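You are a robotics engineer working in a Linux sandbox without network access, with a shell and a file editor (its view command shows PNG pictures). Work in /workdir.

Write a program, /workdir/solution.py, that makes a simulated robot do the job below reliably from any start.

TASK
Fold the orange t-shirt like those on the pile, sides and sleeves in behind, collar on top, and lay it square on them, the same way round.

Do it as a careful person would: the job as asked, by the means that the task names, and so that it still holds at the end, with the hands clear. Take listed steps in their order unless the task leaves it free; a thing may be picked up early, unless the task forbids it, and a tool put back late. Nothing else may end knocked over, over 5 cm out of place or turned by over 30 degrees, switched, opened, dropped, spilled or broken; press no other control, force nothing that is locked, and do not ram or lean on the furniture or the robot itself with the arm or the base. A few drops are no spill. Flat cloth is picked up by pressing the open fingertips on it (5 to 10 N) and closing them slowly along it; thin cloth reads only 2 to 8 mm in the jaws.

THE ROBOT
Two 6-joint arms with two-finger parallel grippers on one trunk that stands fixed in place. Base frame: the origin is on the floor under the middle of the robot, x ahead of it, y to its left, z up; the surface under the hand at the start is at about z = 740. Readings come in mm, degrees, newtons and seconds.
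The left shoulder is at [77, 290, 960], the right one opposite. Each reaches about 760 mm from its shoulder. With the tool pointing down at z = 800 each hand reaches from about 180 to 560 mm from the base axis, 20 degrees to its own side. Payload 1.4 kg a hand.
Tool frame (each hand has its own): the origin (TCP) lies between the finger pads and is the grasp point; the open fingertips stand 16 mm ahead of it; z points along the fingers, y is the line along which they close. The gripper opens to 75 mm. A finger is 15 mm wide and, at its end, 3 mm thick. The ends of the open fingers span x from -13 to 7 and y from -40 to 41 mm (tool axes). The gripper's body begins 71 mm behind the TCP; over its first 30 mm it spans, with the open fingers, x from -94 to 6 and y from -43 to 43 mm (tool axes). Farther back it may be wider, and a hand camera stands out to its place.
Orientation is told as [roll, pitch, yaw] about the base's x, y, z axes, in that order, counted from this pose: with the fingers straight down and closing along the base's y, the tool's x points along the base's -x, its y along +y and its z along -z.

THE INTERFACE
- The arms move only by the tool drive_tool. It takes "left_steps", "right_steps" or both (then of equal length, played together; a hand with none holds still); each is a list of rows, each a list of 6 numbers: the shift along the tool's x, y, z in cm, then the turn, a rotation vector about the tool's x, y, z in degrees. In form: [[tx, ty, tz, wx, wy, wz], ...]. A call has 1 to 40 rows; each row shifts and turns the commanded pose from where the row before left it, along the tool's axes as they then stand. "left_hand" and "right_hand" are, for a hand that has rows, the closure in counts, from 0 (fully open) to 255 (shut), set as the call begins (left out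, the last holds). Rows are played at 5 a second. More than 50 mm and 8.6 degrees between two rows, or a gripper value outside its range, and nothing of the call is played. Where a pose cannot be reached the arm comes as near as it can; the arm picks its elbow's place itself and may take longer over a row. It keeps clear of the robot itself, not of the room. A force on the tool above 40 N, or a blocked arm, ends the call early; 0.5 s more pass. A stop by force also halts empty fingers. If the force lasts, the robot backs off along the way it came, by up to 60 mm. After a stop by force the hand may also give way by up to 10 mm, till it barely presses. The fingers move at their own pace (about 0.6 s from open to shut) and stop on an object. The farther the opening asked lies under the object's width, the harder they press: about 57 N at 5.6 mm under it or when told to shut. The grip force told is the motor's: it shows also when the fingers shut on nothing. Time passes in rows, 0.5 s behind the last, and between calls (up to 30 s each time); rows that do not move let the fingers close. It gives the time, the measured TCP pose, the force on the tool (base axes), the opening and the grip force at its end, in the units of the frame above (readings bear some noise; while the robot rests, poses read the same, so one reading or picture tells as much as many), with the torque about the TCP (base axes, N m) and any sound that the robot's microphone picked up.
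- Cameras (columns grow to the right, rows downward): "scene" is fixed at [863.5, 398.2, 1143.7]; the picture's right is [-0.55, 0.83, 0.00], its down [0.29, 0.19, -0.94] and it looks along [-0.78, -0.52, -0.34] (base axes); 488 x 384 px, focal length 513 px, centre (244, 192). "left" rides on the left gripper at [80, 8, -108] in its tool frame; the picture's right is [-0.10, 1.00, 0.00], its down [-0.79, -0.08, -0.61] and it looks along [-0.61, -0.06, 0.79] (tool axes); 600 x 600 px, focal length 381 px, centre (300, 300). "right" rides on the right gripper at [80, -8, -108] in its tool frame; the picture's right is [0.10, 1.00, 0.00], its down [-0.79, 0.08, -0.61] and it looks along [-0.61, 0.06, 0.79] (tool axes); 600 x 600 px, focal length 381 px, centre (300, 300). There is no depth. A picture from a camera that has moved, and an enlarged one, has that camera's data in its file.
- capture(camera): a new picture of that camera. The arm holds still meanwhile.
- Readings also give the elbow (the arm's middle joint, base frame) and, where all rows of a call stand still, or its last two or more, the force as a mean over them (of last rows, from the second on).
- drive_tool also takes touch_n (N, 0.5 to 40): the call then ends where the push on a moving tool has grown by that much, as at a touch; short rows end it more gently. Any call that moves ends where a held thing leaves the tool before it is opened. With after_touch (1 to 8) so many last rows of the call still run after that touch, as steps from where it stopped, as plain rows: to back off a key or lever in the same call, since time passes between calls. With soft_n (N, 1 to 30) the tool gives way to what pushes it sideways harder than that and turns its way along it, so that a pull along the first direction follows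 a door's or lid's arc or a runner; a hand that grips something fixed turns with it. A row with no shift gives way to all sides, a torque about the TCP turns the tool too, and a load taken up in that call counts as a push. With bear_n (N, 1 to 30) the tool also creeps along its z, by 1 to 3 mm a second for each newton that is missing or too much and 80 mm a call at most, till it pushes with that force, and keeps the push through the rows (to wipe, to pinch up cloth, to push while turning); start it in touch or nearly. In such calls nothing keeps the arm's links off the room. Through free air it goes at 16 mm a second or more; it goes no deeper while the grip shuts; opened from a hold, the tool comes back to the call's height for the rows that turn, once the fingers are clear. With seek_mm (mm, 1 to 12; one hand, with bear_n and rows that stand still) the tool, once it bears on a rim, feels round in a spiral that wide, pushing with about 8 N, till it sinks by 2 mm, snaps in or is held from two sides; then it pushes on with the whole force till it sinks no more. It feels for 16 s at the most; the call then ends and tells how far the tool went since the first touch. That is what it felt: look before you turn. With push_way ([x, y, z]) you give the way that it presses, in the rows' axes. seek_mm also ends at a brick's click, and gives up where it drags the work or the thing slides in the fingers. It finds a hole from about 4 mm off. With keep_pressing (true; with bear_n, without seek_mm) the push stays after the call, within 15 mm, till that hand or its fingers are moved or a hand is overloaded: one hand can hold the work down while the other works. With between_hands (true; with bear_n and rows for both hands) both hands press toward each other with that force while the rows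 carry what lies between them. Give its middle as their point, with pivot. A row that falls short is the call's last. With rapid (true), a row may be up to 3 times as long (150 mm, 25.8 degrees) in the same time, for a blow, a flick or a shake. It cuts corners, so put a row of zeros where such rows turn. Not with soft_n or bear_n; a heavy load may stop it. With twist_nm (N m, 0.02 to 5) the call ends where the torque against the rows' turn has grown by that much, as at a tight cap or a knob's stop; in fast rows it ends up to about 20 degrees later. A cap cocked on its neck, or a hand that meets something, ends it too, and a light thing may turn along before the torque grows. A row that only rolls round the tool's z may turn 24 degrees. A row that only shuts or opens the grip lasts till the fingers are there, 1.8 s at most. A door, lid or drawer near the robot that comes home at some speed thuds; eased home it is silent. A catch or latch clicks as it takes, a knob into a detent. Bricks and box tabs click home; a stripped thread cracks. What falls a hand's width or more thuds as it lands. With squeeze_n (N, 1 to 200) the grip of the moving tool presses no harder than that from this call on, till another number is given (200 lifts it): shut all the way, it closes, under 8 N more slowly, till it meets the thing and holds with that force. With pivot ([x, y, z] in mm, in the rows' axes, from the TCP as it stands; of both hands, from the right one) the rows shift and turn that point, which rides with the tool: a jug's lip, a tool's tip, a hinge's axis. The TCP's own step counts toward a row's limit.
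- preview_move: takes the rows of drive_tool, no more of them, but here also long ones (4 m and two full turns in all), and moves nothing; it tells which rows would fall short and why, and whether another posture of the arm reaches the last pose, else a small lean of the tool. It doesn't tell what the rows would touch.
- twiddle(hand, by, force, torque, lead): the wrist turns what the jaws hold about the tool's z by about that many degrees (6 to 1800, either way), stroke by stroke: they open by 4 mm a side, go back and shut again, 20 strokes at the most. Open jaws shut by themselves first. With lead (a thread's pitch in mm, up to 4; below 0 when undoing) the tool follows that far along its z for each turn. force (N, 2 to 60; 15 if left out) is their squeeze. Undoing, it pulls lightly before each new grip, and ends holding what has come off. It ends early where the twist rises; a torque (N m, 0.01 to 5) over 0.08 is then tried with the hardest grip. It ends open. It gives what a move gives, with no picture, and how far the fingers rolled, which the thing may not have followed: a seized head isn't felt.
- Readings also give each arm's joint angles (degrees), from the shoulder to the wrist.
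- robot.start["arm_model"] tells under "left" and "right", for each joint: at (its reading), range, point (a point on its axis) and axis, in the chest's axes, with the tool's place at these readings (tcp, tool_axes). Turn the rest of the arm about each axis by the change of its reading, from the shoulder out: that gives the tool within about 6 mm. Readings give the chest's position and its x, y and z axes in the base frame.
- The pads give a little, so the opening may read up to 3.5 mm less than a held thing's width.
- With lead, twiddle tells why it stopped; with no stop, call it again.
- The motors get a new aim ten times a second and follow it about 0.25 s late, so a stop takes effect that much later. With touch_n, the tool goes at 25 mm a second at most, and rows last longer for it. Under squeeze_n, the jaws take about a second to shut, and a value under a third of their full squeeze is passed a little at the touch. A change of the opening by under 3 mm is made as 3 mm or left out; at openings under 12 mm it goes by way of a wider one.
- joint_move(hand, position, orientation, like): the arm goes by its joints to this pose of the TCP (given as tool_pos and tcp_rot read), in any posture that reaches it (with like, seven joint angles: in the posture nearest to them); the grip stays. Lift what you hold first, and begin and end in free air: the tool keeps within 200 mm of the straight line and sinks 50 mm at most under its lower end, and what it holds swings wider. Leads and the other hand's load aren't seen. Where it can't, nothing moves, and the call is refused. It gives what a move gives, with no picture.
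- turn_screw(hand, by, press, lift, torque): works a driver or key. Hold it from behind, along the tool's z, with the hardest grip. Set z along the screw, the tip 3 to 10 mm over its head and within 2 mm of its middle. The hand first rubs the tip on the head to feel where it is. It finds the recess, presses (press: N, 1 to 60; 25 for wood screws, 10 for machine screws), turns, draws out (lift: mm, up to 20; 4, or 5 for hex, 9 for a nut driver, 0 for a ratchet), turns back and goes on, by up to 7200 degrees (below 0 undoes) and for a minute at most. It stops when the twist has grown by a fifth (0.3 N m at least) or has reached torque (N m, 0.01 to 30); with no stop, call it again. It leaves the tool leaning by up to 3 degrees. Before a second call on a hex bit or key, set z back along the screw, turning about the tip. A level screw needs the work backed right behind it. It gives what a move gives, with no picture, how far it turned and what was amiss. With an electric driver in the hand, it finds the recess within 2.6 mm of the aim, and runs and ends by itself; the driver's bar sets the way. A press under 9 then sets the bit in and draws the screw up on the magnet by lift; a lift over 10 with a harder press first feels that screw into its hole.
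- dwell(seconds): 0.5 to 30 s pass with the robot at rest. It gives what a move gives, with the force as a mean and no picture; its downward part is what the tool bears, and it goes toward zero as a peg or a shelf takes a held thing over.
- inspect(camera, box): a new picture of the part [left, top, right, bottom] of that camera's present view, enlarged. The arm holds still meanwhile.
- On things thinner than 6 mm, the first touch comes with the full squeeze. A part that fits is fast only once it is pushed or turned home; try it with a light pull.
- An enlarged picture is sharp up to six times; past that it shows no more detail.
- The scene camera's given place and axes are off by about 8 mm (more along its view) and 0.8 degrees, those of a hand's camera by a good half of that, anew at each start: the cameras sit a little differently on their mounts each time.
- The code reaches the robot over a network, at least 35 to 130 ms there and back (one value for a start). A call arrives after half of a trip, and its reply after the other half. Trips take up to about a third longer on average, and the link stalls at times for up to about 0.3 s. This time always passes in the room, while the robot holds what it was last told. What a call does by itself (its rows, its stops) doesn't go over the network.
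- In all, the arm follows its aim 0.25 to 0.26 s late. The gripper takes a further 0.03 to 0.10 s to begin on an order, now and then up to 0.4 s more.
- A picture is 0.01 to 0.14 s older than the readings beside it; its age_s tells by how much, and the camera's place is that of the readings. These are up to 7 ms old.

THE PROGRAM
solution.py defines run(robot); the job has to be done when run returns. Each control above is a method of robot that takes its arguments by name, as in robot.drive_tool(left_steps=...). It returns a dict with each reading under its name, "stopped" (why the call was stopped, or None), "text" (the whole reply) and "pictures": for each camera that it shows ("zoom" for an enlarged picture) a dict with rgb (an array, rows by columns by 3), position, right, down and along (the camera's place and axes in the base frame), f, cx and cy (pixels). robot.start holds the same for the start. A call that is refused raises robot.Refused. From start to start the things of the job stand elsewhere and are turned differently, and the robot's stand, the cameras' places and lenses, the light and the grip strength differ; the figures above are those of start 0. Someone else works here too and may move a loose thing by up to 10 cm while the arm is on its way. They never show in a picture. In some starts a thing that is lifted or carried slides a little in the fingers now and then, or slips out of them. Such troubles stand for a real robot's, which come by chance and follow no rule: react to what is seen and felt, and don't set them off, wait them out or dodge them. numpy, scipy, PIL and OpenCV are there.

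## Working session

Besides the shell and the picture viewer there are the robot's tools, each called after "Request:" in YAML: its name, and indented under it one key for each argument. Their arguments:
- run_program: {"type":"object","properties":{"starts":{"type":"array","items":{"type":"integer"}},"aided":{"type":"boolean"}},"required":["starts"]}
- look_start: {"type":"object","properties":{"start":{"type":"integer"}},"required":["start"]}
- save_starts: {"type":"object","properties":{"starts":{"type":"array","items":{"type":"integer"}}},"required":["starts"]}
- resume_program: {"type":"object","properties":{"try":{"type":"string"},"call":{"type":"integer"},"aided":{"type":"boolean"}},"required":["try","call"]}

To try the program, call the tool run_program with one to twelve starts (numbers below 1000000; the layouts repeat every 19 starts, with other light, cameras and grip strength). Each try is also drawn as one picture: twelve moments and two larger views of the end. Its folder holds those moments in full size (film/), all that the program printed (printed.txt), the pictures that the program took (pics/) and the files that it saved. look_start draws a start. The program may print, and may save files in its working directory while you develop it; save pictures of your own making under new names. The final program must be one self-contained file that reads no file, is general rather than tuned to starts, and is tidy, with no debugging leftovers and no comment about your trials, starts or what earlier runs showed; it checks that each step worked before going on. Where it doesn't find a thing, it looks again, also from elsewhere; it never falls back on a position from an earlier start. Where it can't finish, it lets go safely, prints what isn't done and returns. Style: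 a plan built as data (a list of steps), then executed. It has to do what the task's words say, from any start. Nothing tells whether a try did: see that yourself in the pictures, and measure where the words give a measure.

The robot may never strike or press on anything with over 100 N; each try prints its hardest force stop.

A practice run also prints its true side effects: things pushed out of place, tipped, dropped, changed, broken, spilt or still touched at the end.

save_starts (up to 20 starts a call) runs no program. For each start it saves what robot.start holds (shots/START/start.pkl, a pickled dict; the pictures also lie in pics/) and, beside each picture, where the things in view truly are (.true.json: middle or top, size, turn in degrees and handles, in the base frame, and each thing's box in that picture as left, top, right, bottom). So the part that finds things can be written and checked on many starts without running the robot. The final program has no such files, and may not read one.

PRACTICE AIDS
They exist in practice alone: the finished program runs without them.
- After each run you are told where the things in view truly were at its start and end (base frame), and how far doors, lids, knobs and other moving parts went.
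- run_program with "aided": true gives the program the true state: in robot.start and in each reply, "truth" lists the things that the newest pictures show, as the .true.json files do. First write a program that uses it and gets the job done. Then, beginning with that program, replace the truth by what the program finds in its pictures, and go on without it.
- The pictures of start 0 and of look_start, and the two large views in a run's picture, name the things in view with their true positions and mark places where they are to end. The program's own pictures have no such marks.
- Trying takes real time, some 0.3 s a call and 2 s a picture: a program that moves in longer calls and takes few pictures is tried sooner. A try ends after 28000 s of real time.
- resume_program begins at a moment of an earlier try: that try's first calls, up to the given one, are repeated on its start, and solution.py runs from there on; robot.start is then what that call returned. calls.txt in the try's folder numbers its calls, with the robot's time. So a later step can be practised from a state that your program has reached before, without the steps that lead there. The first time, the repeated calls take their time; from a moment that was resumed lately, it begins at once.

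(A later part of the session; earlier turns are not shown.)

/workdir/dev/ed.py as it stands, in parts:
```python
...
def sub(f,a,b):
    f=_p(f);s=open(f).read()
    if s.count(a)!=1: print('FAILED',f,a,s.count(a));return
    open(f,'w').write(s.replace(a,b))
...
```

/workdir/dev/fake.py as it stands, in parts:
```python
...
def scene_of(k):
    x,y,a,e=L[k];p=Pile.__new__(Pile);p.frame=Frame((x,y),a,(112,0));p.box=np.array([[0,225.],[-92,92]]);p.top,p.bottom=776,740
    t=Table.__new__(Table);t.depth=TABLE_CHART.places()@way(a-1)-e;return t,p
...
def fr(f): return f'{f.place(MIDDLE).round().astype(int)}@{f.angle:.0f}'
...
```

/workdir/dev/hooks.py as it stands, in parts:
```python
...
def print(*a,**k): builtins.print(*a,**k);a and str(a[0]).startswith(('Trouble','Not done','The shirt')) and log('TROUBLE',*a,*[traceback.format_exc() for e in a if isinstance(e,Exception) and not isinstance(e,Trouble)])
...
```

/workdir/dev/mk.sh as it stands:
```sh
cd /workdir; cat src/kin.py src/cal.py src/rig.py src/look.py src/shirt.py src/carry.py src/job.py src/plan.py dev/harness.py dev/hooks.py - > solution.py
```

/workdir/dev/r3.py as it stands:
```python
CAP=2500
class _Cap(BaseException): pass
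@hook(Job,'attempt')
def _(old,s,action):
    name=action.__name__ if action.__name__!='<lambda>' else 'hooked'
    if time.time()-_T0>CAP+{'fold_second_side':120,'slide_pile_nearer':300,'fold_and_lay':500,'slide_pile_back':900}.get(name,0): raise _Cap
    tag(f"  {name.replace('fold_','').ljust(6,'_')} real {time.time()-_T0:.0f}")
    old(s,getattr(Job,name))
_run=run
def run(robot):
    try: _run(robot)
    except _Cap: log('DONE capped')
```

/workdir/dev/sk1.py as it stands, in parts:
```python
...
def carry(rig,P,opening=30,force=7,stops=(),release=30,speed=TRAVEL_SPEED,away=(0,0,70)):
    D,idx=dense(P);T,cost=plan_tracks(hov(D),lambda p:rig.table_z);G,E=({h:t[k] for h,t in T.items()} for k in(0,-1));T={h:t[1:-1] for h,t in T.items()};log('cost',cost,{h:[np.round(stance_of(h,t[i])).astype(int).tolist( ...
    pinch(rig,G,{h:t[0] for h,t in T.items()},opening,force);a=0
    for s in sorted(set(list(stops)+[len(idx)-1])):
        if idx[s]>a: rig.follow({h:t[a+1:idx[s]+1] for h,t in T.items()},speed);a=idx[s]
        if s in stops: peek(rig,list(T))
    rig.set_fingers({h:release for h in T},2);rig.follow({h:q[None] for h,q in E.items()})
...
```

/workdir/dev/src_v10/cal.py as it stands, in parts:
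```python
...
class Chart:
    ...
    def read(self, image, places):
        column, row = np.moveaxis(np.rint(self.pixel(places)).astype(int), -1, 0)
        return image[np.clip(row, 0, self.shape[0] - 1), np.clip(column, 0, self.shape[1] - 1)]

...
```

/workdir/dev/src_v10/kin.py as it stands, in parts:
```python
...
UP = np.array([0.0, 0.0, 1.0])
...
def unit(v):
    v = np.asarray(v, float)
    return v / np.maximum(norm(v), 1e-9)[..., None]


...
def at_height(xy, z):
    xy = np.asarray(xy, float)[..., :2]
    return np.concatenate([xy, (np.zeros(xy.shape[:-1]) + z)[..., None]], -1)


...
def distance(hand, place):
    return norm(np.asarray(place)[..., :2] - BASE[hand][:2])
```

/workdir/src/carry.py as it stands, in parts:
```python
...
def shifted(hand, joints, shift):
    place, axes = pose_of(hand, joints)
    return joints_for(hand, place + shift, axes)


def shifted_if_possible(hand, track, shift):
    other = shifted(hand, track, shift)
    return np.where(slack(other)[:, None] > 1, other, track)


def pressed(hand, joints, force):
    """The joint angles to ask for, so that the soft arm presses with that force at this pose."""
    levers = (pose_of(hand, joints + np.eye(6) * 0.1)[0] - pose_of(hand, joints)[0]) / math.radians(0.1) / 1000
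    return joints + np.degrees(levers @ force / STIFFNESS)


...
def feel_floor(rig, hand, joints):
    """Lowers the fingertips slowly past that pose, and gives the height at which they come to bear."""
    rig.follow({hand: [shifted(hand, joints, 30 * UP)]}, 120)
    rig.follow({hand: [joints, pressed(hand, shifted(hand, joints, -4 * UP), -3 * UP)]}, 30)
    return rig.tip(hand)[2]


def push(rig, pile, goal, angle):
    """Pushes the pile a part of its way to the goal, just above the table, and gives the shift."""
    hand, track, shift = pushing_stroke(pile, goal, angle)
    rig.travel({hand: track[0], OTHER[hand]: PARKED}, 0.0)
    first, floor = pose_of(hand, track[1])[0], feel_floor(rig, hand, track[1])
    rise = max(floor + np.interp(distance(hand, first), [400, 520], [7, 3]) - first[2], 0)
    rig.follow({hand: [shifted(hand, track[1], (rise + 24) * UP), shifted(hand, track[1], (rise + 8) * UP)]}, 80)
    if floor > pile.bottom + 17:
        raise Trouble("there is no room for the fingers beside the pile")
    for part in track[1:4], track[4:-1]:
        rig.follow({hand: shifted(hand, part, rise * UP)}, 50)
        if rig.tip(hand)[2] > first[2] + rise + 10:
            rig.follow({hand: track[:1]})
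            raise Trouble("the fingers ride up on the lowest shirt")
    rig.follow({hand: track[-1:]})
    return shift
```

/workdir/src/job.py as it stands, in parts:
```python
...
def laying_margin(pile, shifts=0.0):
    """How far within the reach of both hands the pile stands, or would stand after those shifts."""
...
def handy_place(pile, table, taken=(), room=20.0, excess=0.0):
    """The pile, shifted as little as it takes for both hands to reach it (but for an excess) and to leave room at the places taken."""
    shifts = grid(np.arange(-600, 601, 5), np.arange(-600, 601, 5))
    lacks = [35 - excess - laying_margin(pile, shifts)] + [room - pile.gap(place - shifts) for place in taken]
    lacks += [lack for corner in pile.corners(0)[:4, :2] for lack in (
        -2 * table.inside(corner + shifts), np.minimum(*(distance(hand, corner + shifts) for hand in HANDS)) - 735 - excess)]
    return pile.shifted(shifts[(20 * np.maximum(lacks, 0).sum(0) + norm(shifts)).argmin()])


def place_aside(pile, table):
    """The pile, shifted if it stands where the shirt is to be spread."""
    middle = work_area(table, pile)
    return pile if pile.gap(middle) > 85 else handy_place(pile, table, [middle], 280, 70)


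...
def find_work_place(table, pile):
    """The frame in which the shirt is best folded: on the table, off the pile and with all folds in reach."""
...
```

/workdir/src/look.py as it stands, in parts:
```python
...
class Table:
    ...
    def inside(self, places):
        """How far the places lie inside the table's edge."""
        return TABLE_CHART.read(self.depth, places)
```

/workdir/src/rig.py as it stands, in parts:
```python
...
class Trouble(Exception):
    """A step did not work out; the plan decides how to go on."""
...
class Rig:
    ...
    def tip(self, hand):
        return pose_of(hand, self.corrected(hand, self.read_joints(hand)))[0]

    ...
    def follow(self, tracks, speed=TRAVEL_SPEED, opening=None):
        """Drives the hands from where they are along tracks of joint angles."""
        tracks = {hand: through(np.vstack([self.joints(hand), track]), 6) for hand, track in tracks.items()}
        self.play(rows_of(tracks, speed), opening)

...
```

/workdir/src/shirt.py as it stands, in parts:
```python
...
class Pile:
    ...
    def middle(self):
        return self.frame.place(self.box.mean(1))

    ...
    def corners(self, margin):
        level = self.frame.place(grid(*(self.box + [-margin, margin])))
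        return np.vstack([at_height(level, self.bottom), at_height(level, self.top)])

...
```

```bash
cd /workdir; cp -r src /tmp/src_0035; python3 - <<'E'
exec(open('dev/ed.py').read())
sub('src/carry.py','''    """Lowers the fingertips slowly past that pose, and gives the height at which they come to bear."""
    rig.follow({hand: [shifted(hand, joints, 30 * UP)]}, 120)
    rig.follow({hand: [joints, pressed(hand, shifted(hand, joints, -4 * UP), -3 * UP)]}, 30)
    return rig.tip(hand)[2]
''','''    """Dips the fingertips slowly past that pose, and gives the height at which they came to bear."""
    rig.follow({hand: [shifted(hand, joints, 30 * UP)]}, 120)
    rig.follow({hand: [joints, pressed(hand, shifted(hand, joints, -4 * UP), -3 * UP)]}, 30)
    floor = rig.tip(hand)[2]
    rig.follow({hand: [shifted(hand, joints, 40 * UP)]}, 100)
    return floor
''')
sub('src/carry.py','''    rise = max(floor + np.interp(distance(hand, first), [400, 520], [7, 3]) - first[2], 0)
    rig.follow({hand: [shifted(hand, track[1], (rise + 24) * UP), shifted(hand, track[1], (rise + 8) * UP)]}, 80)
    if floor > pile.bottom + 17:
        raise Trouble("there is no room for the fingers beside the pile")
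''','''    if not -4 < floor - pile.bottom < 13:         # beyond the table's edge, or on a shirt that sticks out
        track[1] = shifted_if_possible(hand, track[1:2], at_height(unit(shift), 0) * (14 if floor < pile.bottom else -20))[0]
        floor = feel_floor(rig, hand, track[1])
    rise = 5 if floor < pile.bottom - 4 else max(floor + np.interp(distance(hand, first), [400, 520], [7, 3]) - first[2], 0)
    rig.follow({hand: [shifted(hand, track[1], (rise + 8) * UP)]}, 80)
''')
sub('src/job.py','''        -2 * table.inside(corner + shifts), np.minimum(''','''        -2 * table.inside(corner + shifts), 0.1 * (45 - table.inside(corner + shifts)),
        np.minimum(''')
E
cat dev/ed.py; cat dev/fake.py | head -60; cat > dev/t50.py <<'E'
from fake import *
for k in (1,4,11,15,17):
    t,p=scene_of(k);h=handy_place(p,t);a=place_aside(p,t)
    print(k,fr(find_work_place(t,p)),p.middle.round(),'handy',h.middle.round(),round(laying_margin(h)),t.inside(h.corners(0)[:4,:2]).round(),'aside',a.middle.round(),t.inside(a.corners(0)[:4,:2]).round(),flush=True)
E
cd dev; sh mk.sh </dev/null; time python3 t50.py; sed -n '/^class Calibration/,$p' ../src/cal.py
```

```text
def _p(f): return '/workdir/'+(f if '.' in f else f'src/{f}.py')
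def sub(f,a,b):
    f=_p(f);s=open(f).read()
    if s.count(a)!=1: print('FAILED',f,a,s.count(a));return
    open(f,'w').write(s.replace(a,b))
def cut(f,a,b,new=''):
    f=_p(f);s=open(f).read()
    if a not in s or b and b not in s[s.index(a):]: print('FAILED cut',f,a,b);return
    i=s.index(a);j=s.index(b,i) if b else len(s);open(f,'w').write(s[:i]+new+s[j:])
# offline: work places for all layouts
import os;os.chdir('/tmp')
exec(open('/workdir/solution.py').read());log=print
L={0:(463,-353,1,215),2:(513,-203,1,265),3:(463,-253,1,215),6:(463,-203,1,215),9:(513,-303,1,265),10:(463,-303,1,215),16:(513,-253,1,265),1:(789,-134,46,204),17:(718,-205,46,104),15:(612,113,46,259),11:(148,-577,-44,259)}
def scene_of(k):
    x,y,a,e=L[k];p=Pile.__new__(Pile);p.frame=Frame((x,y),a,(112,0));p.box=np.array([[0,225.],[-92,92]]);p.top,p.bottom=776,740
    t=Table.__new__(Table);t.depth=TABLE_CHART.places()@way(a-1)-e;return t,p
def tile(ims,C,name='a'):
    ims=list(ims);H=max(i.shape[0] for i in ims);W=max(i.shape[1] for i in ims)
    ims=[cv2.copyMakeBorder(i if i.ndim==3 else np.dstack([i]*3),0,H-i.shape[0]+2,0,W-i.shape[1]+2,cv2.BORDER_CONSTANT) for i in ims]
    while len(ims)%C: ims.append(ims[0]*0)
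    cv2.imwrite(f'/workdir/pics/{name}.png',np.vstack([np.hstack(ims[i:i+C]) for i in range(0,len(ims),C)])[:,:,::-1])
def fr(f): return f'{f.place(MIDDLE).round().astype(int)}@{f.angle:.0f}'
def cost(*a):
    try: c=Carry(*a);return f'{c.cost:.0f}'+'s'*(len(c.pinches)-1)
    except Trouble as e: return f'<{e}>'
if __name__=='__main__':
  for k in L:
    t,p=scene_of(k);t0=time.time()
    try: f=find_work_place(t,p)
    except Trouble as e: print(k,e);continue
    print(k,'work',fr(f),round(time.time()-t0,1),end=' ');H=fold_hands(f.angle)
    pl={h:f.place([220,56*SIDE[h]]) for h in HANDS};st=half_fold_way(pl,740);s1=first_side(f.angle)
    ln=lambda f,s:fold_places(f,[[45,76*s],[400,76*s]],H)
    print('x2',cost(side_fold_way(*ln(f,-s1),740),p.floor),'x3',cost(st,p.floor),cost(st+laying_way(st[-1][4],p),p.floor))
    tp=turning_place(t,p,s1);print('   turn',fr(tp))
    for tw in(0,1):
        for w,nh in((250,None),(450,None),(260,H)):
            g=spreading_places(t,p,w,tw,nh)[0];sw=[station(abreast(np.array([430,50]),90,w),1205)]+spreading_way(g,w,740)
            print('    ',['away','toward'][tw],w,fr(g),cost(sw,p.floor,90,HANDS,{h:joints_for(h,np.array([430,50+SIDE[h]*w/2,1205]),attitude(0,55)) for h in HANDS}),*(['x1']+[cost(carried_fold_way(*ln(a,s),*ln(b,s),740,248+abs(76*s)),p.floor)[:45] for a,b,s in([(g,f,s1)] if tw else [(g,tp,1.66*s1),(tp,f,s1)])] if nh else []),end='')
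        print()
1 [490 140]@16 [ 789. -134.] handy [ 619. -104.] 67 [273. 270.  49.  45.] aside [ 789. -134.] [372. 369. 148. 144.]
class Calibration:
    """Finds the errors of the joint readings and camera mounts from overlapping views of the table."""
    HAND_SPREAD = np.r_[[1.3, 0.7, 1.3, 2.5, 1.7, 2.8], [0, 0.06, 0.1, 0.5, 0.4, 0], [0, 0, 0, 0.3, 0.3, 0.2],
                        [3.5] * 3, [0.4] * 3]
    SHOT_SPREAD = np.array([0.2, 0.12, 0.12, 0.15, 0.25, 0.2])
    SHARED = 2 * len(HAND_SPREAD) + 1

    def __init__(self):
        self.shots, self.grains, self.ties = [], [], {}
        self.fingertips = {(hand, finger): [] for hand in HANDS for finger in (0, 1)}
        self.values = np.zeros(self.SHARED)

    @property
    def table_z(self):
        return TABLE_Z + self.values[0]

    def part(self, hand):
        first = 1 + HANDS.index(hand) * len(self.HAND_SPREAD)
        return np.arange(first, first + len(self.HAND_SPREAD))

    def joint_error(self, hand, joints):
        return error_terms(hand, joints) @ self.values[self.part(hand)[:18]]

    def chain(self, index):
        """Linear map from all unknowns to one shot's joint errors, mount errors and table height."""
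        shot = self.shots[index]
        part = self.part(shot.hand)
        chain = np.zeros((13, len(self.values)))
        chain[:6, part[:18]] = shot.terms
        chain[6:12, part[18:]] = chain[:6, self.SHARED + 6 * index:self.SHARED + 6 * index + 6] = np.eye(6)
        chain[12, 0] = 1.0
        return chain

    def add(self, shot, fingers_open):
        self.shots.append(shot)
        self.values = np.r_[self.values, np.zeros(6)]
        index = len(self.shots) - 1
        shot.position, shot.axes = shot.camera(self.chain(index) @ self.values)
        self.grains.append(Grain(shot, self.table_z))
        if fingers_open:
            for finger, pixel in find_fingertips(shot.rgb).items():
                self.fingertips[shot.hand, finger].append(pixel)
        settled = self.settled(shot.hand)
        overlap = self.tie(index, 10 if settled else 36)
        shot.trusted = not settled or overlap < 500 or any(index in pair for pair in self.ties)
        self.solve()

    def settled(self, hand):
        return len({i for pair in self.ties for i in pair if self.shots[i].hand == hand}) >= 5

    def tie(self, index, search):
        """Ties a shot to the earlier ones that share most of the table with it, and tells how much that is."""
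        grain = self.grains[index]
        shared = [(grain.usable[::6, ::6] & other.usable[::6, ::6]).sum() for other in self.grains[:index]]
        for other in np.argsort(shared)[::-1][:5]:
            rays = grain.match(self.grains[other], search)
            if rays is not None:
                self.ties[index, int(other)] = rays
        return max(shared, default=0)

    def refine(self):
        self.grains = [Grain(shot, self.table_z) for shot in self.shots]
        self.ties = {}
        for index in range(1, len(self.shots)):
            self.tie(index, 12)
        self.solve()

    def solve(self):
        spread = np.r_[2.0, self.HAND_SPREAD, self.HAND_SPREAD, np.tile(self.SHOT_SPREAD, len(self.shots))]
        prior = 1.0 / np.maximum(spread, 1e-4) ** 2
        chains = [self.chain(index) for index in range(len(self.shots))]
        nudges = np.r_[np.zeros((1, 13)), np.eye(13) * 0.01]
        for tolerance in (40.0, 12.0, 4.0, 2.5):
            errors = [chain @ self.values + nudges for chain in chains]
            cameras = [shot.camera(e) for shot, e in zip(self.shots, errors)]
            normal, slope = np.diag(prior), prior * self.values

            def on_table(index, rays):
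                position, axes = cameras[index]
                v = rays @ axes.transpose(0, 2, 1)
                drop = TABLE_Z + errors[index][:, 12] - position[:, 2]
                spots = (position[:, None, :2] + v[..., :2] * drop[:, None, None] / v[..., 2:]).reshape(14, -1)
                return spots[0], (spots[1:] - spots[0]).T / 0.01

            for (a, b), (rays_a, rays_b) in self.ties.items():
                (spots_a, slopes_a), (spots_b, slopes_b) = on_table(a, rays_a), on_table(b, rays_b)
                miss = spots_a - spots_b
                weight = np.repeat(0.25 / (1 + (norm(miss.reshape(-1, 2)) / tolerance) ** 2), 2)
                slopes, chain = np.hstack([slopes_a, -slopes_b]), np.vstack([chains[a], chains[b]])
                used = np.flatnonzero(chain.any(0))
                slopes = slopes @ chain[:, used]
                normal[np.ix_(used, used)] += slopes.T @ (slopes * weight[:, None])
                slope[used] += slopes.T @ (weight * miss)
            for (hand, finger), pixels in self.fingertips.items():
                if pixels:
                    index = next(i for i, shot in enumerate(self.shots) if shot.hand == hand)
                    shot, e = self.shots[index], errors[index]
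                    v = np.einsum("ki,kij->kj", FINGER_ENDS[finger] - shot.mount[0] - e[:, 6:9],
                                  shot.mount[1] @ turn(e[:, 9:12]))
                    seen = v[:, :2] / v[:, 2:] * shot.focal + shot.centre
                    slopes = (seen[1:] - seen[0]).T / 0.01 @ chains[index]
                    normal += slopes.T @ slopes / 4.0
                    slope += slopes.T @ (seen[0] - np.median(pixels, 0)) / 4.0
            self.values -= np.linalg.solve(normal, slope)
        for shot, chain in zip(self.shots, chains):
            shot.position, shot.axes = shot.camera(chain @ self.values)

Traceback (most recent call last):
  File "/workdir/dev/t50.py", line 3, in <module>
    t,p=scene_of(k);h=handy_place(p,t);a=place_aside(p,t)
        ~~~~~~~~^^^
  File "/workdir/dev/fake.py", line 6, in scene_of
    x,y,a,e=L[k];p=Pile.__new__(Pile);p.frame=Frame((x,y),a,(112,0));p.box=np.array([[0,225.],[-92,92]]);p.top,p.bottom=776,740
            ~^^^
KeyError: 4

real	0m3.362s
user	0m3.370s
sys	0m0.164s
```

```bash
cd /workdir/dev; sed -i 's/(1,4,11/(1,11/' t50.py; python3 t50.py; sed -i 's/0.1 \* (45 - table/0.0 * (45 - table/' ../solution.py; python3 t50.py; sh mk.sh </dev/null; python3 t43.py 041_start1113:33 041_start1117:18 040_start1087:15 040_start1100:15
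```

```text
1 [490 140]@16 [ 789. -134.] handy [ 619. -104.] 67 [273. 270.  49.  45.] aside [ 789. -134.] [372. 369. 148. 144.]
11 [ 520 -150]@-16 [ 148. -577.] handy [ 363. -297.] 35 [321. 317.  96.  93.] aside [ 148. -577.] [367. 363. 142. 139.]
15 [480 180]@16 [612. 113.] handy [572.  93.] 36 [324. 321. 100.  96.] aside [ 702. -147.] [247. 243.  22.  19.]
17 [460 100]@24 [ 718. -205.] handy [ 628. -140.] 36 [356. 352. 129. 126.] aside [ 718. -205.] [373. 370. 147. 143.]
1 [490 140]@16 [ 789. -134.] handy [ 629. -139.] 36 [256. 252.  31.  28.] aside [ 789. -134.] [372. 369. 148. 144.]
11 [ 520 -150]@-16 [ 148. -577.] handy [ 363. -297.] 35 [321. 317.  96.  93.] aside [ 148. -577.] [367. 363. 142. 139.]
15 [510 160]@16 [612. 113.] handy [572.  93.] 36 [324. 321. 100.  96.] aside [ 702. -147.] [247. 243.  22.  19.]
17 [460 100]@24 [ 718. -205.] handy [ 628. -140.] 36 [356. 352. 129. 126.] aside [ 718. -205.] [373. 370. 147. 143.]
041_start1113 home [ 129.4 -566.8] aside [ 129.4 -566.8] work [ 520 -150]@-16
  sleeve gap [742.1 771.6]
  goal [ 329.4 -346.8] 4
    push r [  63. -674.  745.  -40.   43.] -> [ 185. -505.] -41 margin -81 0.0
  goal [ 340.3 -340.4] 11
    push r [ 127. -617.  745.  -29.   35.] -> [ 239. -444.] -35 margin -34 0.1
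  goal [ 348.9 -333.7] 20
    push r [ 193. -561.  745.  -19.   43.] -> [ 285. -376.] -28 margin -44 0.0
  goal [ 360.4 -326.5] 31
    push r [ 219. -477.  745.  -35.   -7.] -> [ 346. -322.] -22 margin 17 0.1
  lay ['40', '38', '28', '25'] gap 27.0
    push r [ 454. -236.  745.  -30.   43.] -> [ 291. -385.] -27 margin -38 0.0
    push r [ 404. -306.  745.  -42.   43.] -> [ 237. -445.] -34 margin -37 0.0
    push r [ 345. -370.  745.  -58.   43.] -> [ 183. -506.] -40 margin -79 0.0
    push r [ 285. -432.  745.  -76.   43.] -> [ 131. -565.] -46 margin -134 0.0
041_start1117 home [611.2 109.4] aside [ 706.2 -140.6] work [500 180]@16
    push l [673. 241. 745.  16.  25.] -> [578.  31.] 46 margin 61 0.0
    push l [505. 129. 745.  35.  18.] -> [629. -37.] 46 margin 47 0.0
    push l [556.  61. 745.  19.  43.] -> [ 680. -105.] 46 margin 21 0.0
    push r [596. -18. 745.  62.  25.] -> [ 706. -140.] 47 margin -25 0.0
  sleeve gap [ 14.6 -14.4]
  goal [595.9 -40.3] 78
    drag r [ 665. -103.  777.  125.   -5.] -> [596. -40.] 48 margin 78 2.0
  lay ['<the hands would wring the cloth or meet each other>', '52', '44', '43'] gap 23.0
    push r [ 657. -150.  745.   -8.   25.] -> [557.  35.] 48 margin 76 0.1
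    push r [466. -71. 745. -39.  13.] -> [607. 103.] 46 margin -2 0.1
040_start1087 home [ 779.8 -140.6] aside [ 779.8 -140.6] work [490 150]@16
  sleeve gap [54.  24.8]
  goal [609.8 -75.6] 81
    drag r [ 694. -149.  775.  120.   -6.] -> [621. -80.] 29 margin 77 4.1
  lay ['<the hands would wring the cloth or meet each other>', '41s', '29', '26'] gap 56.0
    push l [501.  -8. 745.  12.  43.] -> [ 684. -134.] 34 margin 17 0.1
    push r [ 556. -195.  745.  -48.   18.] -> [ 763. -113.] 40 margin -52 0.1
    push r [676. -26. 745.  69.  25.] -> [ 779. -140.] 43 margin -72 0.0
040_start1100 home [ 720.3 -189.3] aside [ 720.3 -189.3] work [470 120]@16
  sleeve gap [38.8 10.5]
  goal [ 625.3 -134.3] 36
    drag r [ 671. -161.  776.  118.   -5.] -> [ 625. -134.] 49 margin 36 4.4
  lay ['41', '43', '43', '43'] gap 65.0
    push r [520. -71. 743.  68.  25.] -> [ 699. -177.] 49 margin -45 0.1
    push r [ 585. -124.  743.   34.   43.] -> [ 720. -189.] 50 margin -70 0.1
```

```bash
cd /workdir; cat dev/harness.py dev/hooks.py; cat dev/pk.py; cat dev/sum.sh; du -sh runs; df -h . | tail -1
```

```text
# ---- dev harness
import pickle,time,os,traceback,builtins
np.set_printoptions(suppress=True,linewidth=200,precision=1)
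_T0=time.time(); _N=[0]; _TAG=['']; _RIG=[None]
def log(*a):
    with open('log.txt','a') as f: builtins.print(*a,file=f)
def tag(t): _TAG[0]=t; log('##',t)
def stance_of(hand, joints):
    place, axes = pose_of(hand, joints)
    yaw = heading(axes[:, 1]) - 90.0
    yaw = outward(hand, place) + wrap(yaw - outward(hand, place))
    return np.r_[place, yaw, math.degrees(math.atan2(axes[:2, 2] @ way(yaw), -axes[2, 2]))]
class Spy:
    def __init__(s,robot):
        s.r=robot;s.Refused=robot.Refused;s.start=robot.start;s.last=robot.start;s.calls=0;s.tr=None;s.note(s.start)
    def note(s,r):
        for t in r.get('truth') or []:
            if t['name'].startswith('orange'): s.tr=t
    def drive_tool(s,**k):
        r=s.r.drive_tool(**k);s.last=r;s.calls+=1;s.note(r)
        o=f"{s.calls} real {time.time()-_T0:.0f} sim {r['time_s']} {(r['stopped'] or '')[:90]}"
        for h in HANDS:
            if h+'_steps' in k:
                g=_RIG[0];g.reply=r
                o+=f" | {h[0]}{len(k[h+'_steps'])} {np.round(stance_of(h,g.corrected(h,g.read_joints(h)))).astype(int)} miss {np.round(pose_of(h,g.joints(h))[0]-g.tip(h)).astype(int)} F {g.force(h)} w {g.width(h)}"
        log(o,*[f'{a}={b}' for a,b in k.items() if a[:4] not in('left','righ')],*[f'{a}: {b}' for a,b in r.items() if not a.startswith(('left_','right_','chest')) and 'joints allow' not in a and a not in('stopped','text','time_s','truth','pictures')])
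        return r
    def keep(s,r,cam,key):
        s.calls+=1;s.note(r)
        return r
    def capture(s,camera): return s.keep(s.r.capture(camera=camera),camera,camera)
    def inspect(s,camera,box): return s.keep(s.r.inspect(camera=camera,box=box),camera,'zoom')
    def joint_move(s,**k):
        r=s.r.joint_move(**k);s.last=r;s.calls+=1;s.note(r);log(s.calls,'joint_move',r['time_s'],r[k['hand']+'_tool_pos'],k);return r
    def dwell(s,**k):
        r=s.r.dwell(**k);s.last=r;s.calls+=1;s.note(r);return r
_V=[0]
def show(im,name=''):
    cv2.imwrite(f'view_{_V[0]:02d}_{name}.png',im[:,:,::-1]);_V[0]+=1
# ---- dev hooks
START=int(os.getcwd().split('start')[-1].split('_')[0]) if 'start' in os.getcwd() else 0
VAR=START//19
class _P(pickle.Pickler):
    def persistent_id(s,o):
        if isinstance(o,type) and globals().get(o.__name__) is o and o.__module__==Rig.__module__: return ('cls',o.__name__)
        if isinstance(o,(Spy,Grain)): return ('none',)
class _U(pickle.Unpickler):
    def persistent_load(s,p): return globals()[p[1]] if p[0]=='cls' else None
def dump(o,f):
    import gzip
    with gzip.open(f,'wb',1) as g: _P(g).dump(o)
def undump(f):
    import gzip
    return _U(gzip.open(f)).load()
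def save(job):
    r=job.rig.robot;c=job.rig.calibration;keep=[(s.rgb,s.clear) for s in c.shots];rp=job.rig.reply;job.rig.reply={k:v for k,v in rp.items() if k!='pictures'}
    for s in c.shots: s.rgb=None
    dump((job,r.calls,r.tr),f'state_{r.calls:03d}.pkl');job.rig.reply=rp
    for s,k in zip(c.shots,keep): s.rgb=k[0]
def load_state(run,call):
    job,calls,tr=undump(f'/workdir/runs/{run}/state_{call:03d}.pkl');c=job.rig.calibration
    for s in c.shots: s.rgb=cv2.imread(s.file)
    c.grains=[Grain(s,c.table_z) for s in c.shots];return job,calls,tr
def resume(robot,run,call,folded=None):
    job,calls,tr=load_state(run,call);robot=job.rig.robot=Spy(robot);robot.calls=calls;robot.tr=tr;_RIG[0]=job.rig;_JOB[0]=job;job.folded=folded or job.folded;return job
_JOB=[None]
def hook(cls,name):
    def deco(f):
        old=getattr(cls,name);setattr(cls,name,lambda *a,**k:f(old,*a,**k))
    return deco
@hook(Rig,'shot_of')
def _(old,s,h,p):
    x=old(s,h,p);x.file=os.path.abspath(f'shot_{len(s.calibration.shots):03d}.png');cv2.imwrite(x.file,x.rgb);return x
@hook(Job,'__init__')
def _(old,s,robot):
    old(s,Spy(robot));_RIG[0]=s.rig;_JOB[0]=s
def draw(job,view,frame=None,name=''):
    im=view.rgb.copy();ch=view.chart;t=job.rig.robot.tr
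    for p in grid(range(0,1000,100),range(-800,800,100)): cv2.drawMarker(im,tuple(ch.pixel(p).astype(int).tolist()),(0,0,255) if p[0]==500 and p[1]==0 else (0,0,0),0,8,2)
    if frame is not None: cv2.polylines(im,[ch.pixel(frame.place(OUTLINE)).astype(np.int32)],True,(0,0,255),1)
    if job.pile: cv2.polylines(im,[ch.pixel(job.pile.corners(0)[[0,1,3,2]]).astype(np.int32)],True,(255,255,0),1)
    if t:
        for i,p in enumerate(t['own_corners']+[t['neck']]): cv2.putText(im,'hHsSn'[i],tuple((ch.pixel(p)+[-5,5]).astype(int).tolist()),0,.6,(255,255,255),2)
    show(im,f'{job.rig.robot.calls}{name}')
@hook(Job,'look')
def _(old,s,*a):
    old(s,*a);c=s.shirt;t=s.rig.robot.tr or {}
    log('LOOK',s.rig.robot.calls,_TAG[0][2:8],'mid',*((c.frame.place(MIDDLE),round(c.frame.angle)) if c.frame else (c.middle,)),'front',int(c.front_up),'print',round(c.print_score,2),'open',t.get('lies_open'),'top',t.get('top_z'),'held',s.edges_held[-1:],'band',int(s.band_is_flat()),
        *(['\n  ends',*[c.ends(b).round() for b in(-68,-54,0,54,68)],'edges',*[c.span(c.frame,1,a).round() for a in range(60,410,80)],'pr',c.frame.own(c.print_frame.place(PRINT_MIDDLE))] if c.frame else []))
    draw(s,c.view,c.frame,_TAG[0][2:8]);save(s)
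@hook(Job,'survey')
def _(old,s):
    try: old(s)
    finally:
        p=s.pile
        if p: log('PILE',p.middle,p.frame.angle,p.box.ravel(),round(p.top,1),'table',round(s.z,1),'WORK',*((s.work_place.place(MIDDLE),s.work_place.angle) if s.work_place else ()))
        if not s.shirt: save(s)
@hook(Carry,'pick_up')
def _(old,s,rig,*op):
    log('CARRY cost',round(float(s.cost),1),s.pinches)
    for i in s.marks: log('   ',*[np.round(stance_of(h,t[i])).astype(int) for h,t in s.tracks.items()])
    old(s,rig,*op);log('PICKED',[rig.width(h) for h in s.tracks])
def peek(rig,cams=('scene',)):
    for c in cams: show(rig.robot.capture(camera=c)['pictures'][c]['rgb'],'p'+c[0])
def final_view(job):
    draw(job,TopView(job.final,chart_around(job.pile.middle,200,.5),job.pile.top+12),None,'final');log('FINAL',job.rig.robot.tr)
def print(*a,**k): builtins.print(*a,**k);a and str(a[0]).startswith(('Trouble','Not done','The shirt')) and log('TROUBLE',*a,*[traceback.format_exc() for e in a if isinstance(e,Exception) and not isinstance(e,Trouble)])
def go(job,limit=9,until=None,secs=1e9):
    for _ in range(limit):
        left=list(itertools.takewhile(lambda step: not step.is_done(job), PLAN[::-1]))[::-1]
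        if not left or left[0].action is until: return True
        name=left[0].action.__name__
        if time.time()-_T0>secs+{'fold_second_side':120,'draw_pile_nearer':300,'fold_and_lay':400,'push_pile_back':600}.get(name,0): return
        tag(f"  {name.replace('fold_','').ljust(6,'_')} real {time.time()-_T0:.0f}")
        job.attempt(getattr(Job,name))
_la=look_at
_SH=[]
def look_at(rig,places):
    r=_la(rig,places);_SH.extend(r);return r
@hook(Job,'faults')
def _(old,s):
    _SH.clear();r=old(s);shots=list(_SH)
    p=s.pile;h,f=locate_print(shots,p.middle,p.top+30);v=TopView(shots,chart_around(p.middle,260),p.top+18);rim=rim_of(patches_of(v,s.table)[0],v.chart)[0];o=p.frame.own(rim)
    log('PACKET',round(max(r),2),'rise',round(h-p.top),*((p.frame.own(f.place(PRINT_MIDDLE))-PRINT_MIDDLE,wrap(f.angle-p.frame.angle)) if f else ()),'out',round(p.gap(rim).max()),'collar/right',p.box[:,0]-o.min(0),'fold/left',o.max(0)-p.box[:,1])
    s.final=shots;final_view(s);save(s);return r
RUN=int(os.path.basename(os.getcwd())[:3]) if 'start' in os.getcwd() else 0
_ps=press_and_shut
def press_and_shut(rig,goals,opening):
    _ps(rig,goals,opening);log('PINCH',opening,*[f'{h[0]}{rig.width(h)}' for h in goals])

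def plog(s,w): log('PILEAT',w,s.pile.middle,round(s.pile.frame.angle,1),'margin',round(laying_margin(s.pile)),'off',s.pile.middle-(s.pile_as_found or s.pile).middle)
@hook(Job,'slide_pile')
def _(old,s,g,a):
    log('GOAL',g,round(a))
    try: old(s,g,a)
    finally: plog(s,'pushed');draw(s,TopView(_SH[-2:],chart_around(s.pile.middle,200,1),s.pile.top-10+20*s.on_pile),None,'slid');save(s)
# usage: pk.py RUN -> true packet corners in the pile's frame
import sys,glob,re,numpy as np
P={0:(463,-353,1),5:(463,-353,1),7:(463,-353,1),8:(463,-353,1),1:(789,-134,46),4:(789,-134,46),2:(513,-203,1),3:(463,-253,1),6:(463,-203,1),12:(463,-203,1),13:(463,-203,1),9:(513,-303,1),18:(513,-303,1),10:(463,-303,1),14:(463,-303,1),11:(148,-577,-44),15:(612,113,46),16:(513,-253,1),17:(718,-205,46)}
for d in sorted(glob.glob(f'/workdir/runs/{sys.argv[1]}*')):
    s=int(d.split('start')[-1]);x,y,a=P[s%19];a=np.radians(a);R=np.array([[np.cos(a),np.sin(a)],[-np.sin(a),np.cos(a)]]);f=lambda p:np.round((np.array(p)[...,:2]-[x,y])@R.T).astype(int)
    pk=''
    for l in open(d+'/log.txt'):
        if l.startswith('PACKET'): pk=re.sub(r' +',' ',l[7:].strip())
        if l.startswith('FINAL {'):
            t=eval(l[6:]);c=f(t['corners']);c=c[np.argsort(np.arctan2(c[:,1],c[:,0]))]
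            print(d[14:17],s,'corners',*[f'{u},{v}' for u,v in c],'neck',*f(t['neck']),'mid',*f(t['centre']),'top',int(t['top_z']),'open',t['lies_open'],'|',pk[:int(sys.argv[2]) if len(sys.argv)>2 else 45])
# usage: sum.sh RUN  -> short log of each try
cd /workdir; for d in $(ls -d runs/$1* | sort -t t -k3 -n); do echo "=== $d"; grep -h "${2:-^LOOK\|^PILE\|^TROUBLE\|^PICKED\|^FINAL}" $d/log.txt | cut -c1-${W:-170}; done
9.0G	runs
/dev/vda        252G   11G   71G  13% /
```

```bash
cd /workdir; sed -i 's/^CAP=.*/CAP=3200/' dev/r3.py; sh dev/mk.sh < dev/r3.py; python3 -c "import solution"
```

```text
(no output)
```

Request:
run_program:
  starts: [1140,1141,1142,1143,1144,1145,1146,1147,1148,1149,1150,1151]

```text
start 1140: the program ran to its end; ended at 430 s after 194 calls; force stops 0; side effects: none; picture: runs/046_start1140/film.png
truly, at the start (base frame, mm): orange t-shirt middle [498.0, 46.0, 766.0], its own corners (two of the hem, then the upper outer ends) [[516.0, 40.0, 741.0], [480.0, 96.0, 741.0], [457.0, 132.0, 745.0], [565.0, -26.0, 741.0]], the middle of its top edge [494.0, 161.0, 741.0], 24% lying open; folded orange t-shirt middle [463.0, -353.0, 771.0], turned -89.0 degrees; folded orange t-shirt middle [461.0, -350.0, 750.0], turned -91.0 degrees
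truly, at the end (base frame, mm): orange t-shirt middle [446.0, -351.0, 798.0], its own corners (two of the hem, then the upper outer ends) [[507.0, -325.0, 786.0], [513.0, -396.0, 783.0], [515.0, -328.0, 785.0], [490.0, -364.0, 795.0]], the middle of its top edge [554.0, -327.0, 783.0], 30% lying open; folded orange t-shirt middle [463.0, -353.0, 771.0], turned -89.0 degrees; folded orange t-shirt middle [461.0, -350.0, 750.0], turned -91.0 degrees
The shirt lies folded on the pile.

start 1141: the program ran to its end; ended at 373 s after 168 calls; force stops 0; side effects: none; picture: runs/046_start1141/film.png
truly, at the start (base frame, mm): orange t-shirt middle [482.0, 164.0, 766.0], its own corners (two of the hem, then the upper outer ends) [[495.0, 178.0, 741.0], [429.0, 169.0, 741.0], [387.0, 162.0, 745.0], [576.0, 196.0, 741.0]], the middle of its top edge [376.0, 208.0, 741.0], 24% lying open
truly, at the end (base frame, mm): orange t-shirt middle [768.0, -147.0, 798.0], its own corners (two of the hem, then the upper outer ends) [[765.0, -56.0, 783.0], [827.0, -109.0, 789.0], [781.0, -70.0, 793.0], [806.0, -131.0, 788.0]], the middle of its top edge [857.0, -60.0, 783.0], 29% lying open
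The shirt lies folded on the pile.

start 1142: the program ran to its end; ended at 342 s after 166 calls; force stops 0; side effects: none; picture: runs/046_start1142/film.png
truly, at the start (base frame, mm): orange t-shirt middle [483.0, 260.0, 766.0], its own corners (two of the hem, then the upper outer ends) [[502.0, 256.0, 741.0], [461.0, 308.0, 741.0], [434.0, 341.0, 745.0], [559.0, 196.0, 741.0]], the middle of its top edge [467.0, 374.0, 741.0], 24% lying open; folded orange t-shirt middle [513.0, -203.0, 771.0], turned -89.0 degrees; folded orange t-shirt middle [511.0, -200.0, 750.0], turned -91.0 degrees
truly, at the end (base frame, mm): orange t-shirt middle [496.0, -200.0, 799.0], its own corners (two of the hem, then the upper outer ends) [[564.0, -170.0, 785.0], [571.0, -225.0, 788.0], [538.0, -143.0, 808.0], [556.0, -256.0, 798.0]], the middle of its top edge [615.0, -195.0, 788.0], 27% lying open
The shirt lies folded on the pile.

start 1143: the program ran to its end; ended at 242 s after 125 calls; force stops 0; side effects: none; picture: runs/046_start1143/film.png
truly, at the start (base frame, mm): orange t-shirt middle [537.0, 170.0, 766.0], its own corners (two of the hem, then the upper outer ends) [[556.0, 166.0, 741.0], [514.0, 218.0, 741.0], [488.0, 251.0, 745.0], [613.0, 106.0, 741.0]], the middle of its top edge [521.0, 283.0, 741.0], 24% lying open; folded orange t-shirt middle [463.0, -253.0, 771.0], turned -89.0 degrees; folded orange t-shirt middle [461.0, -250.0, 750.0], turned -91.0 degrees
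truly, at the end (base frame, mm): orange t-shirt middle [450.0, -250.0, 796.0], its own corners (two of the hem, then the upper outer ends) [[523.0, -229.0, 784.0], [513.0, -308.0, 792.0], [520.0, -197.0, 796.0], [516.0, -282.0, 785.0]], the middle of its top edge [570.0, -252.0, 783.0], 29% lying open; folded orange t-shirt middle [463.0, -253.0, 771.0], turned -89.0 degrees
The shirt lies folded on the pile.

start 1144: the program ran to its end; ended at 398 s after 180 calls; force stops 0; side effects: none; picture: runs/046_start1144/film.png
truly, at the start (base frame, mm): orange t-shirt middle [513.0, 196.0, 766.0], its own corners (two of the hem, then the upper outer ends) [[531.0, 201.0, 741.0], [470.0, 229.0, 741.0], [432.0, 245.0, 745.0], [609.0, 174.0, 741.0]], the middle of its top edge [446.0, 290.0, 741.0], 24% lying open
truly, at the end (base frame, mm): orange t-shirt middle [767.0, -145.0, 796.0], its own corners (two of the hem, then the upper outer ends) [[769.0, -51.0, 787.0], [884.0, -140.0, 787.0], [778.0, -73.0, 808.0], [775.0, -77.0, 791.0]], the middle of its top edge [861.0, -71.0, 783.0], 29% lying open
The shirt lies folded on the pile.

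start 1145: the program ran to its end; ended at 224 s after 112 calls; force stops 0; side effects: none; picture: runs/046_start1145/film.png
truly, at the start (base frame, mm): orange t-shirt middle [443.0, 48.0, 766.0], its own corners (two of the hem, then the upper outer ends) [[459.0, 39.0, 741.0], [434.0, 101.0, 741.0], [418.0, 140.0, 745.0], [497.0, -35.0, 741.0]], the middle of its top edge [459.0, 162.0, 741.0], 24% lying open; folded orange t-shirt middle [463.0, -353.0, 771.0], turned -89.0 degrees; folded orange t-shirt middle [461.0, -350.0, 750.0], turned -91.0 degrees
truly, at the end (base frame, mm): orange t-shirt middle [449.0, -350.0, 799.0], its own corners (two of the hem, then the upper outer ends) [[512.0, -316.0, 786.0], [497.0, -358.0, 788.0], [520.0, -299.0, 804.0], [490.0, -346.0, 782.0]], the middle of its top edge [573.0, -362.0, 783.0], 28% lying open; folded orange t-shirt middle [463.0, -353.0, 771.0], turned -89.0 degrees; folded orange t-shirt middle [461.0, -350.0, 750.0], turned -91.0 degrees
The shirt lies folded on the pile.

start 1146: the program ran to its end; ended at 299 s after 149 calls; force stops 0; side effects: none; picture: runs/046_start1146/film.png
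truly, at the start (base frame, mm): orange t-shirt middle [530.0, 174.0, 766.0], its own corners (two of the hem, then the upper outer ends) [[546.0, 164.0, 741.0], [524.0, 227.0, 741.0], [510.0, 266.0, 745.0], [580.0, 88.0, 741.0]], the middle of its top edge [553.0, 286.0, 741.0], 24% lying open; folded orange t-shirt middle [463.0, -203.0, 771.0], turned -89.0 degrees; folded orange t-shirt middle [461.0, -200.0, 750.0], turned -91.0 degrees
truly, at the end (base frame, mm): orange t-shirt middle [450.0, -202.0, 798.0], its own corners (two of the hem, then the upper outer ends) [[520.0, -156.0, 786.0], [527.0, -244.0, 791.0], [513.0, -176.0, 808.0], [480.0, -210.0, 801.0]], the middle of its top edge [562.0, -201.0, 783.0], 29% lying open; folded orange t-shirt middle [463.0, -203.0, 771.0], turned -89.0 degrees; folded orange t-shirt middle [461.0, -200.0, 750.0], turned -91.0 degrees
The shirt lies folded on the pile.

start 1147: the program ran to its end; ended at 547 s after 257 calls; force stops 0; side effects: none; picture: runs/046_start1147/film.png
truly, at the start (base frame, mm): orange t-shirt middle [506.0, 24.0, 766.0], its own corners (two of the hem, then the upper outer ends) [[519.0, 11.0, 741.0], [512.0, 77.0, 741.0], [507.0, 119.0, 745.0], [536.0, -70.0, 741.0]], the middle of its top edge [553.0, 129.0, 741.0], 24% lying open; folded orange t-shirt middle [463.0, -353.0, 771.0], turned -89.0 degrees; folded orange t-shirt middle [461.0, -350.0, 750.0], turned -91.0 degrees
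truly, at the end (base frame, mm): orange t-shirt middle [448.0, -340.0, 796.0], its own corners (two of the hem, then the upper outer ends) [[524.0, -319.0, 787.0], [512.0, -404.0, 791.0], [499.0, -308.0, 798.0], [486.0, -379.0, 785.0]], the middle of its top edge [571.0, -338.0, 783.0], 29% lying open; folded orange t-shirt middle [463.0, -353.0, 771.0], turned -89.0 degrees; folded orange t-shirt middle [461.0, -350.0, 750.0], turned -91.0 degrees
The shirt lies folded on the pile.

start 1148: the program ran to its end; ended at 281 s after 140 calls; force stops 0; side effects: none; picture: runs/046_start1148/film.png
truly, at the start (base frame, mm): orange t-shirt middle [474.0, 18.0, 766.0], its own corners (two of the hem, then the upper outer ends) [[493.0, 15.0, 741.0], [448.0, 64.0, 741.0], [419.0, 95.0, 745.0], [554.0, -41.0, 741.0]], the middle of its top edge [451.0, 130.0, 741.0], 24% lying open; folded orange t-shirt middle [463.0, -353.0, 771.0], turned -89.0 degrees; folded orange t-shirt middle [461.0, -350.0, 750.0], turned -91.0 degrees
truly, at the end (base frame, mm): orange t-shirt middle [454.0, -354.0, 798.0], its own corners (two of the hem, then the upper outer ends) [[525.0, -339.0, 786.0], [524.0, -386.0, 790.0], [531.0, -326.0, 793.0], [490.0, -344.0, 792.0]], the middle of its top edge [572.0, -361.0, 783.0], 28% lying open; folded orange t-shirt middle [463.0, -353.0, 771.0], turned -89.0 degrees; folded orange t-shirt middle [461.0, -350.0, 750.0], turned -91.0 degrees
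The shirt lies folded on the pile.

start 1149: the program ran to its end; ended at 338 s after 165 calls; force stops 0; side effects: none; picture: runs/046_start1149/film.png
truly, at the start (base frame, mm): orange t-shirt middle [473.0, 46.0, 766.0], its own corners (two of the hem, then the upper outer ends) [[488.0, 35.0, 741.0], [473.0, 100.0, 741.0], [462.0, 141.0, 745.0], [515.0, -43.0, 741.0]], the middle of its top edge [506.0, 156.0, 741.0], 24% lying open; folded orange t-shirt middle [513.0, -303.0, 771.0], turned -89.0 degrees; folded orange t-shirt middle [511.0, -300.0, 750.0], turned -91.0 degrees
truly, at the end (base frame, mm): orange t-shirt middle [489.0, -299.0, 799.0], its own corners (two of the hem, then the upper outer ends) [[550.0, -277.0, 789.0], [567.0, -322.0, 783.0], [545.0, -239.0, 801.0], [519.0, -290.0, 798.0]], the middle of its top edge [613.0, -313.0, 783.0], 27% lying open; folded orange t-shirt middle [513.0, -303.0, 771.0], turned -89.0 degrees
The shirt lies folded on the pile.

start 1150: the program ran to its end; ended at 211 s after 101 calls; force stops 0; side effects: none; picture: runs/046_start1150/film.png
truly, at the start (base frame, mm): orange t-shirt middle [498.0, 52.0, 766.0], its own corners (two of the hem, then the upper outer ends) [[513.0, 40.0, 741.0], [500.0, 106.0, 741.0], [492.0, 147.0, 745.0], [536.0, -40.0, 741.0]], the middle of its top edge [537.0, 160.0, 741.0], 24% lying open; folded orange t-shirt middle [463.0, -303.0, 771.0], turned -89.0 degrees; folded orange t-shirt middle [461.0, -300.0, 750.0], turned -91.0 degrees
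truly, at the end (base frame, mm): orange t-shirt middle [435.0, -308.0, 800.0], its own corners (two of the hem, then the upper outer ends) [[516.0, -289.0, 786.0], [509.0, -327.0, 798.0], [505.0, -294.0, 804.0], [479.0, -311.0, 806.0]], the middle of its top edge [545.0, -287.0, 793.0], 26% lying open; folded orange t-shirt middle [463.0, -303.0, 771.0], turned -89.0 degrees
The shirt lies folded on the pile.

start 1151: the program ran to its end; ended at 772 s after 377 calls; force stops 0; side effects: none; picture: runs/046_start1151/film.png
truly, at the start (base frame, mm): orange t-shirt middle [415.0, -329.0, 766.0], its own corners (two of the hem, then the upper outer ends) [[422.0, -346.0, 741.0], [441.0, -282.0, 741.0], [452.0, -241.0, 745.0], [407.0, -428.0, 741.0]], the middle of its top edge [498.0, -249.0, 741.0], 24% lying open; folded orange t-shirt middle [148.0, -577.0, 771.0], turned -134.0 degrees; folded orange t-shirt middle [150.0, -573.0, 750.0], turned -136.0 degrees
truly, at the end (base frame, mm): orange t-shirt middle [416.0, -253.0, 748.0], its own corners (two of the hem, then the upper outer ends) [[493.0, -51.0, 742.0], [336.0, -149.0, 744.0], [428.0, -284.0, 741.0], [630.0, -336.0, 741.0]], the middle of its top edge [393.0, -428.0, 742.0], 62% lying open
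Trouble: the fingers ride up on the lowest shirt
```

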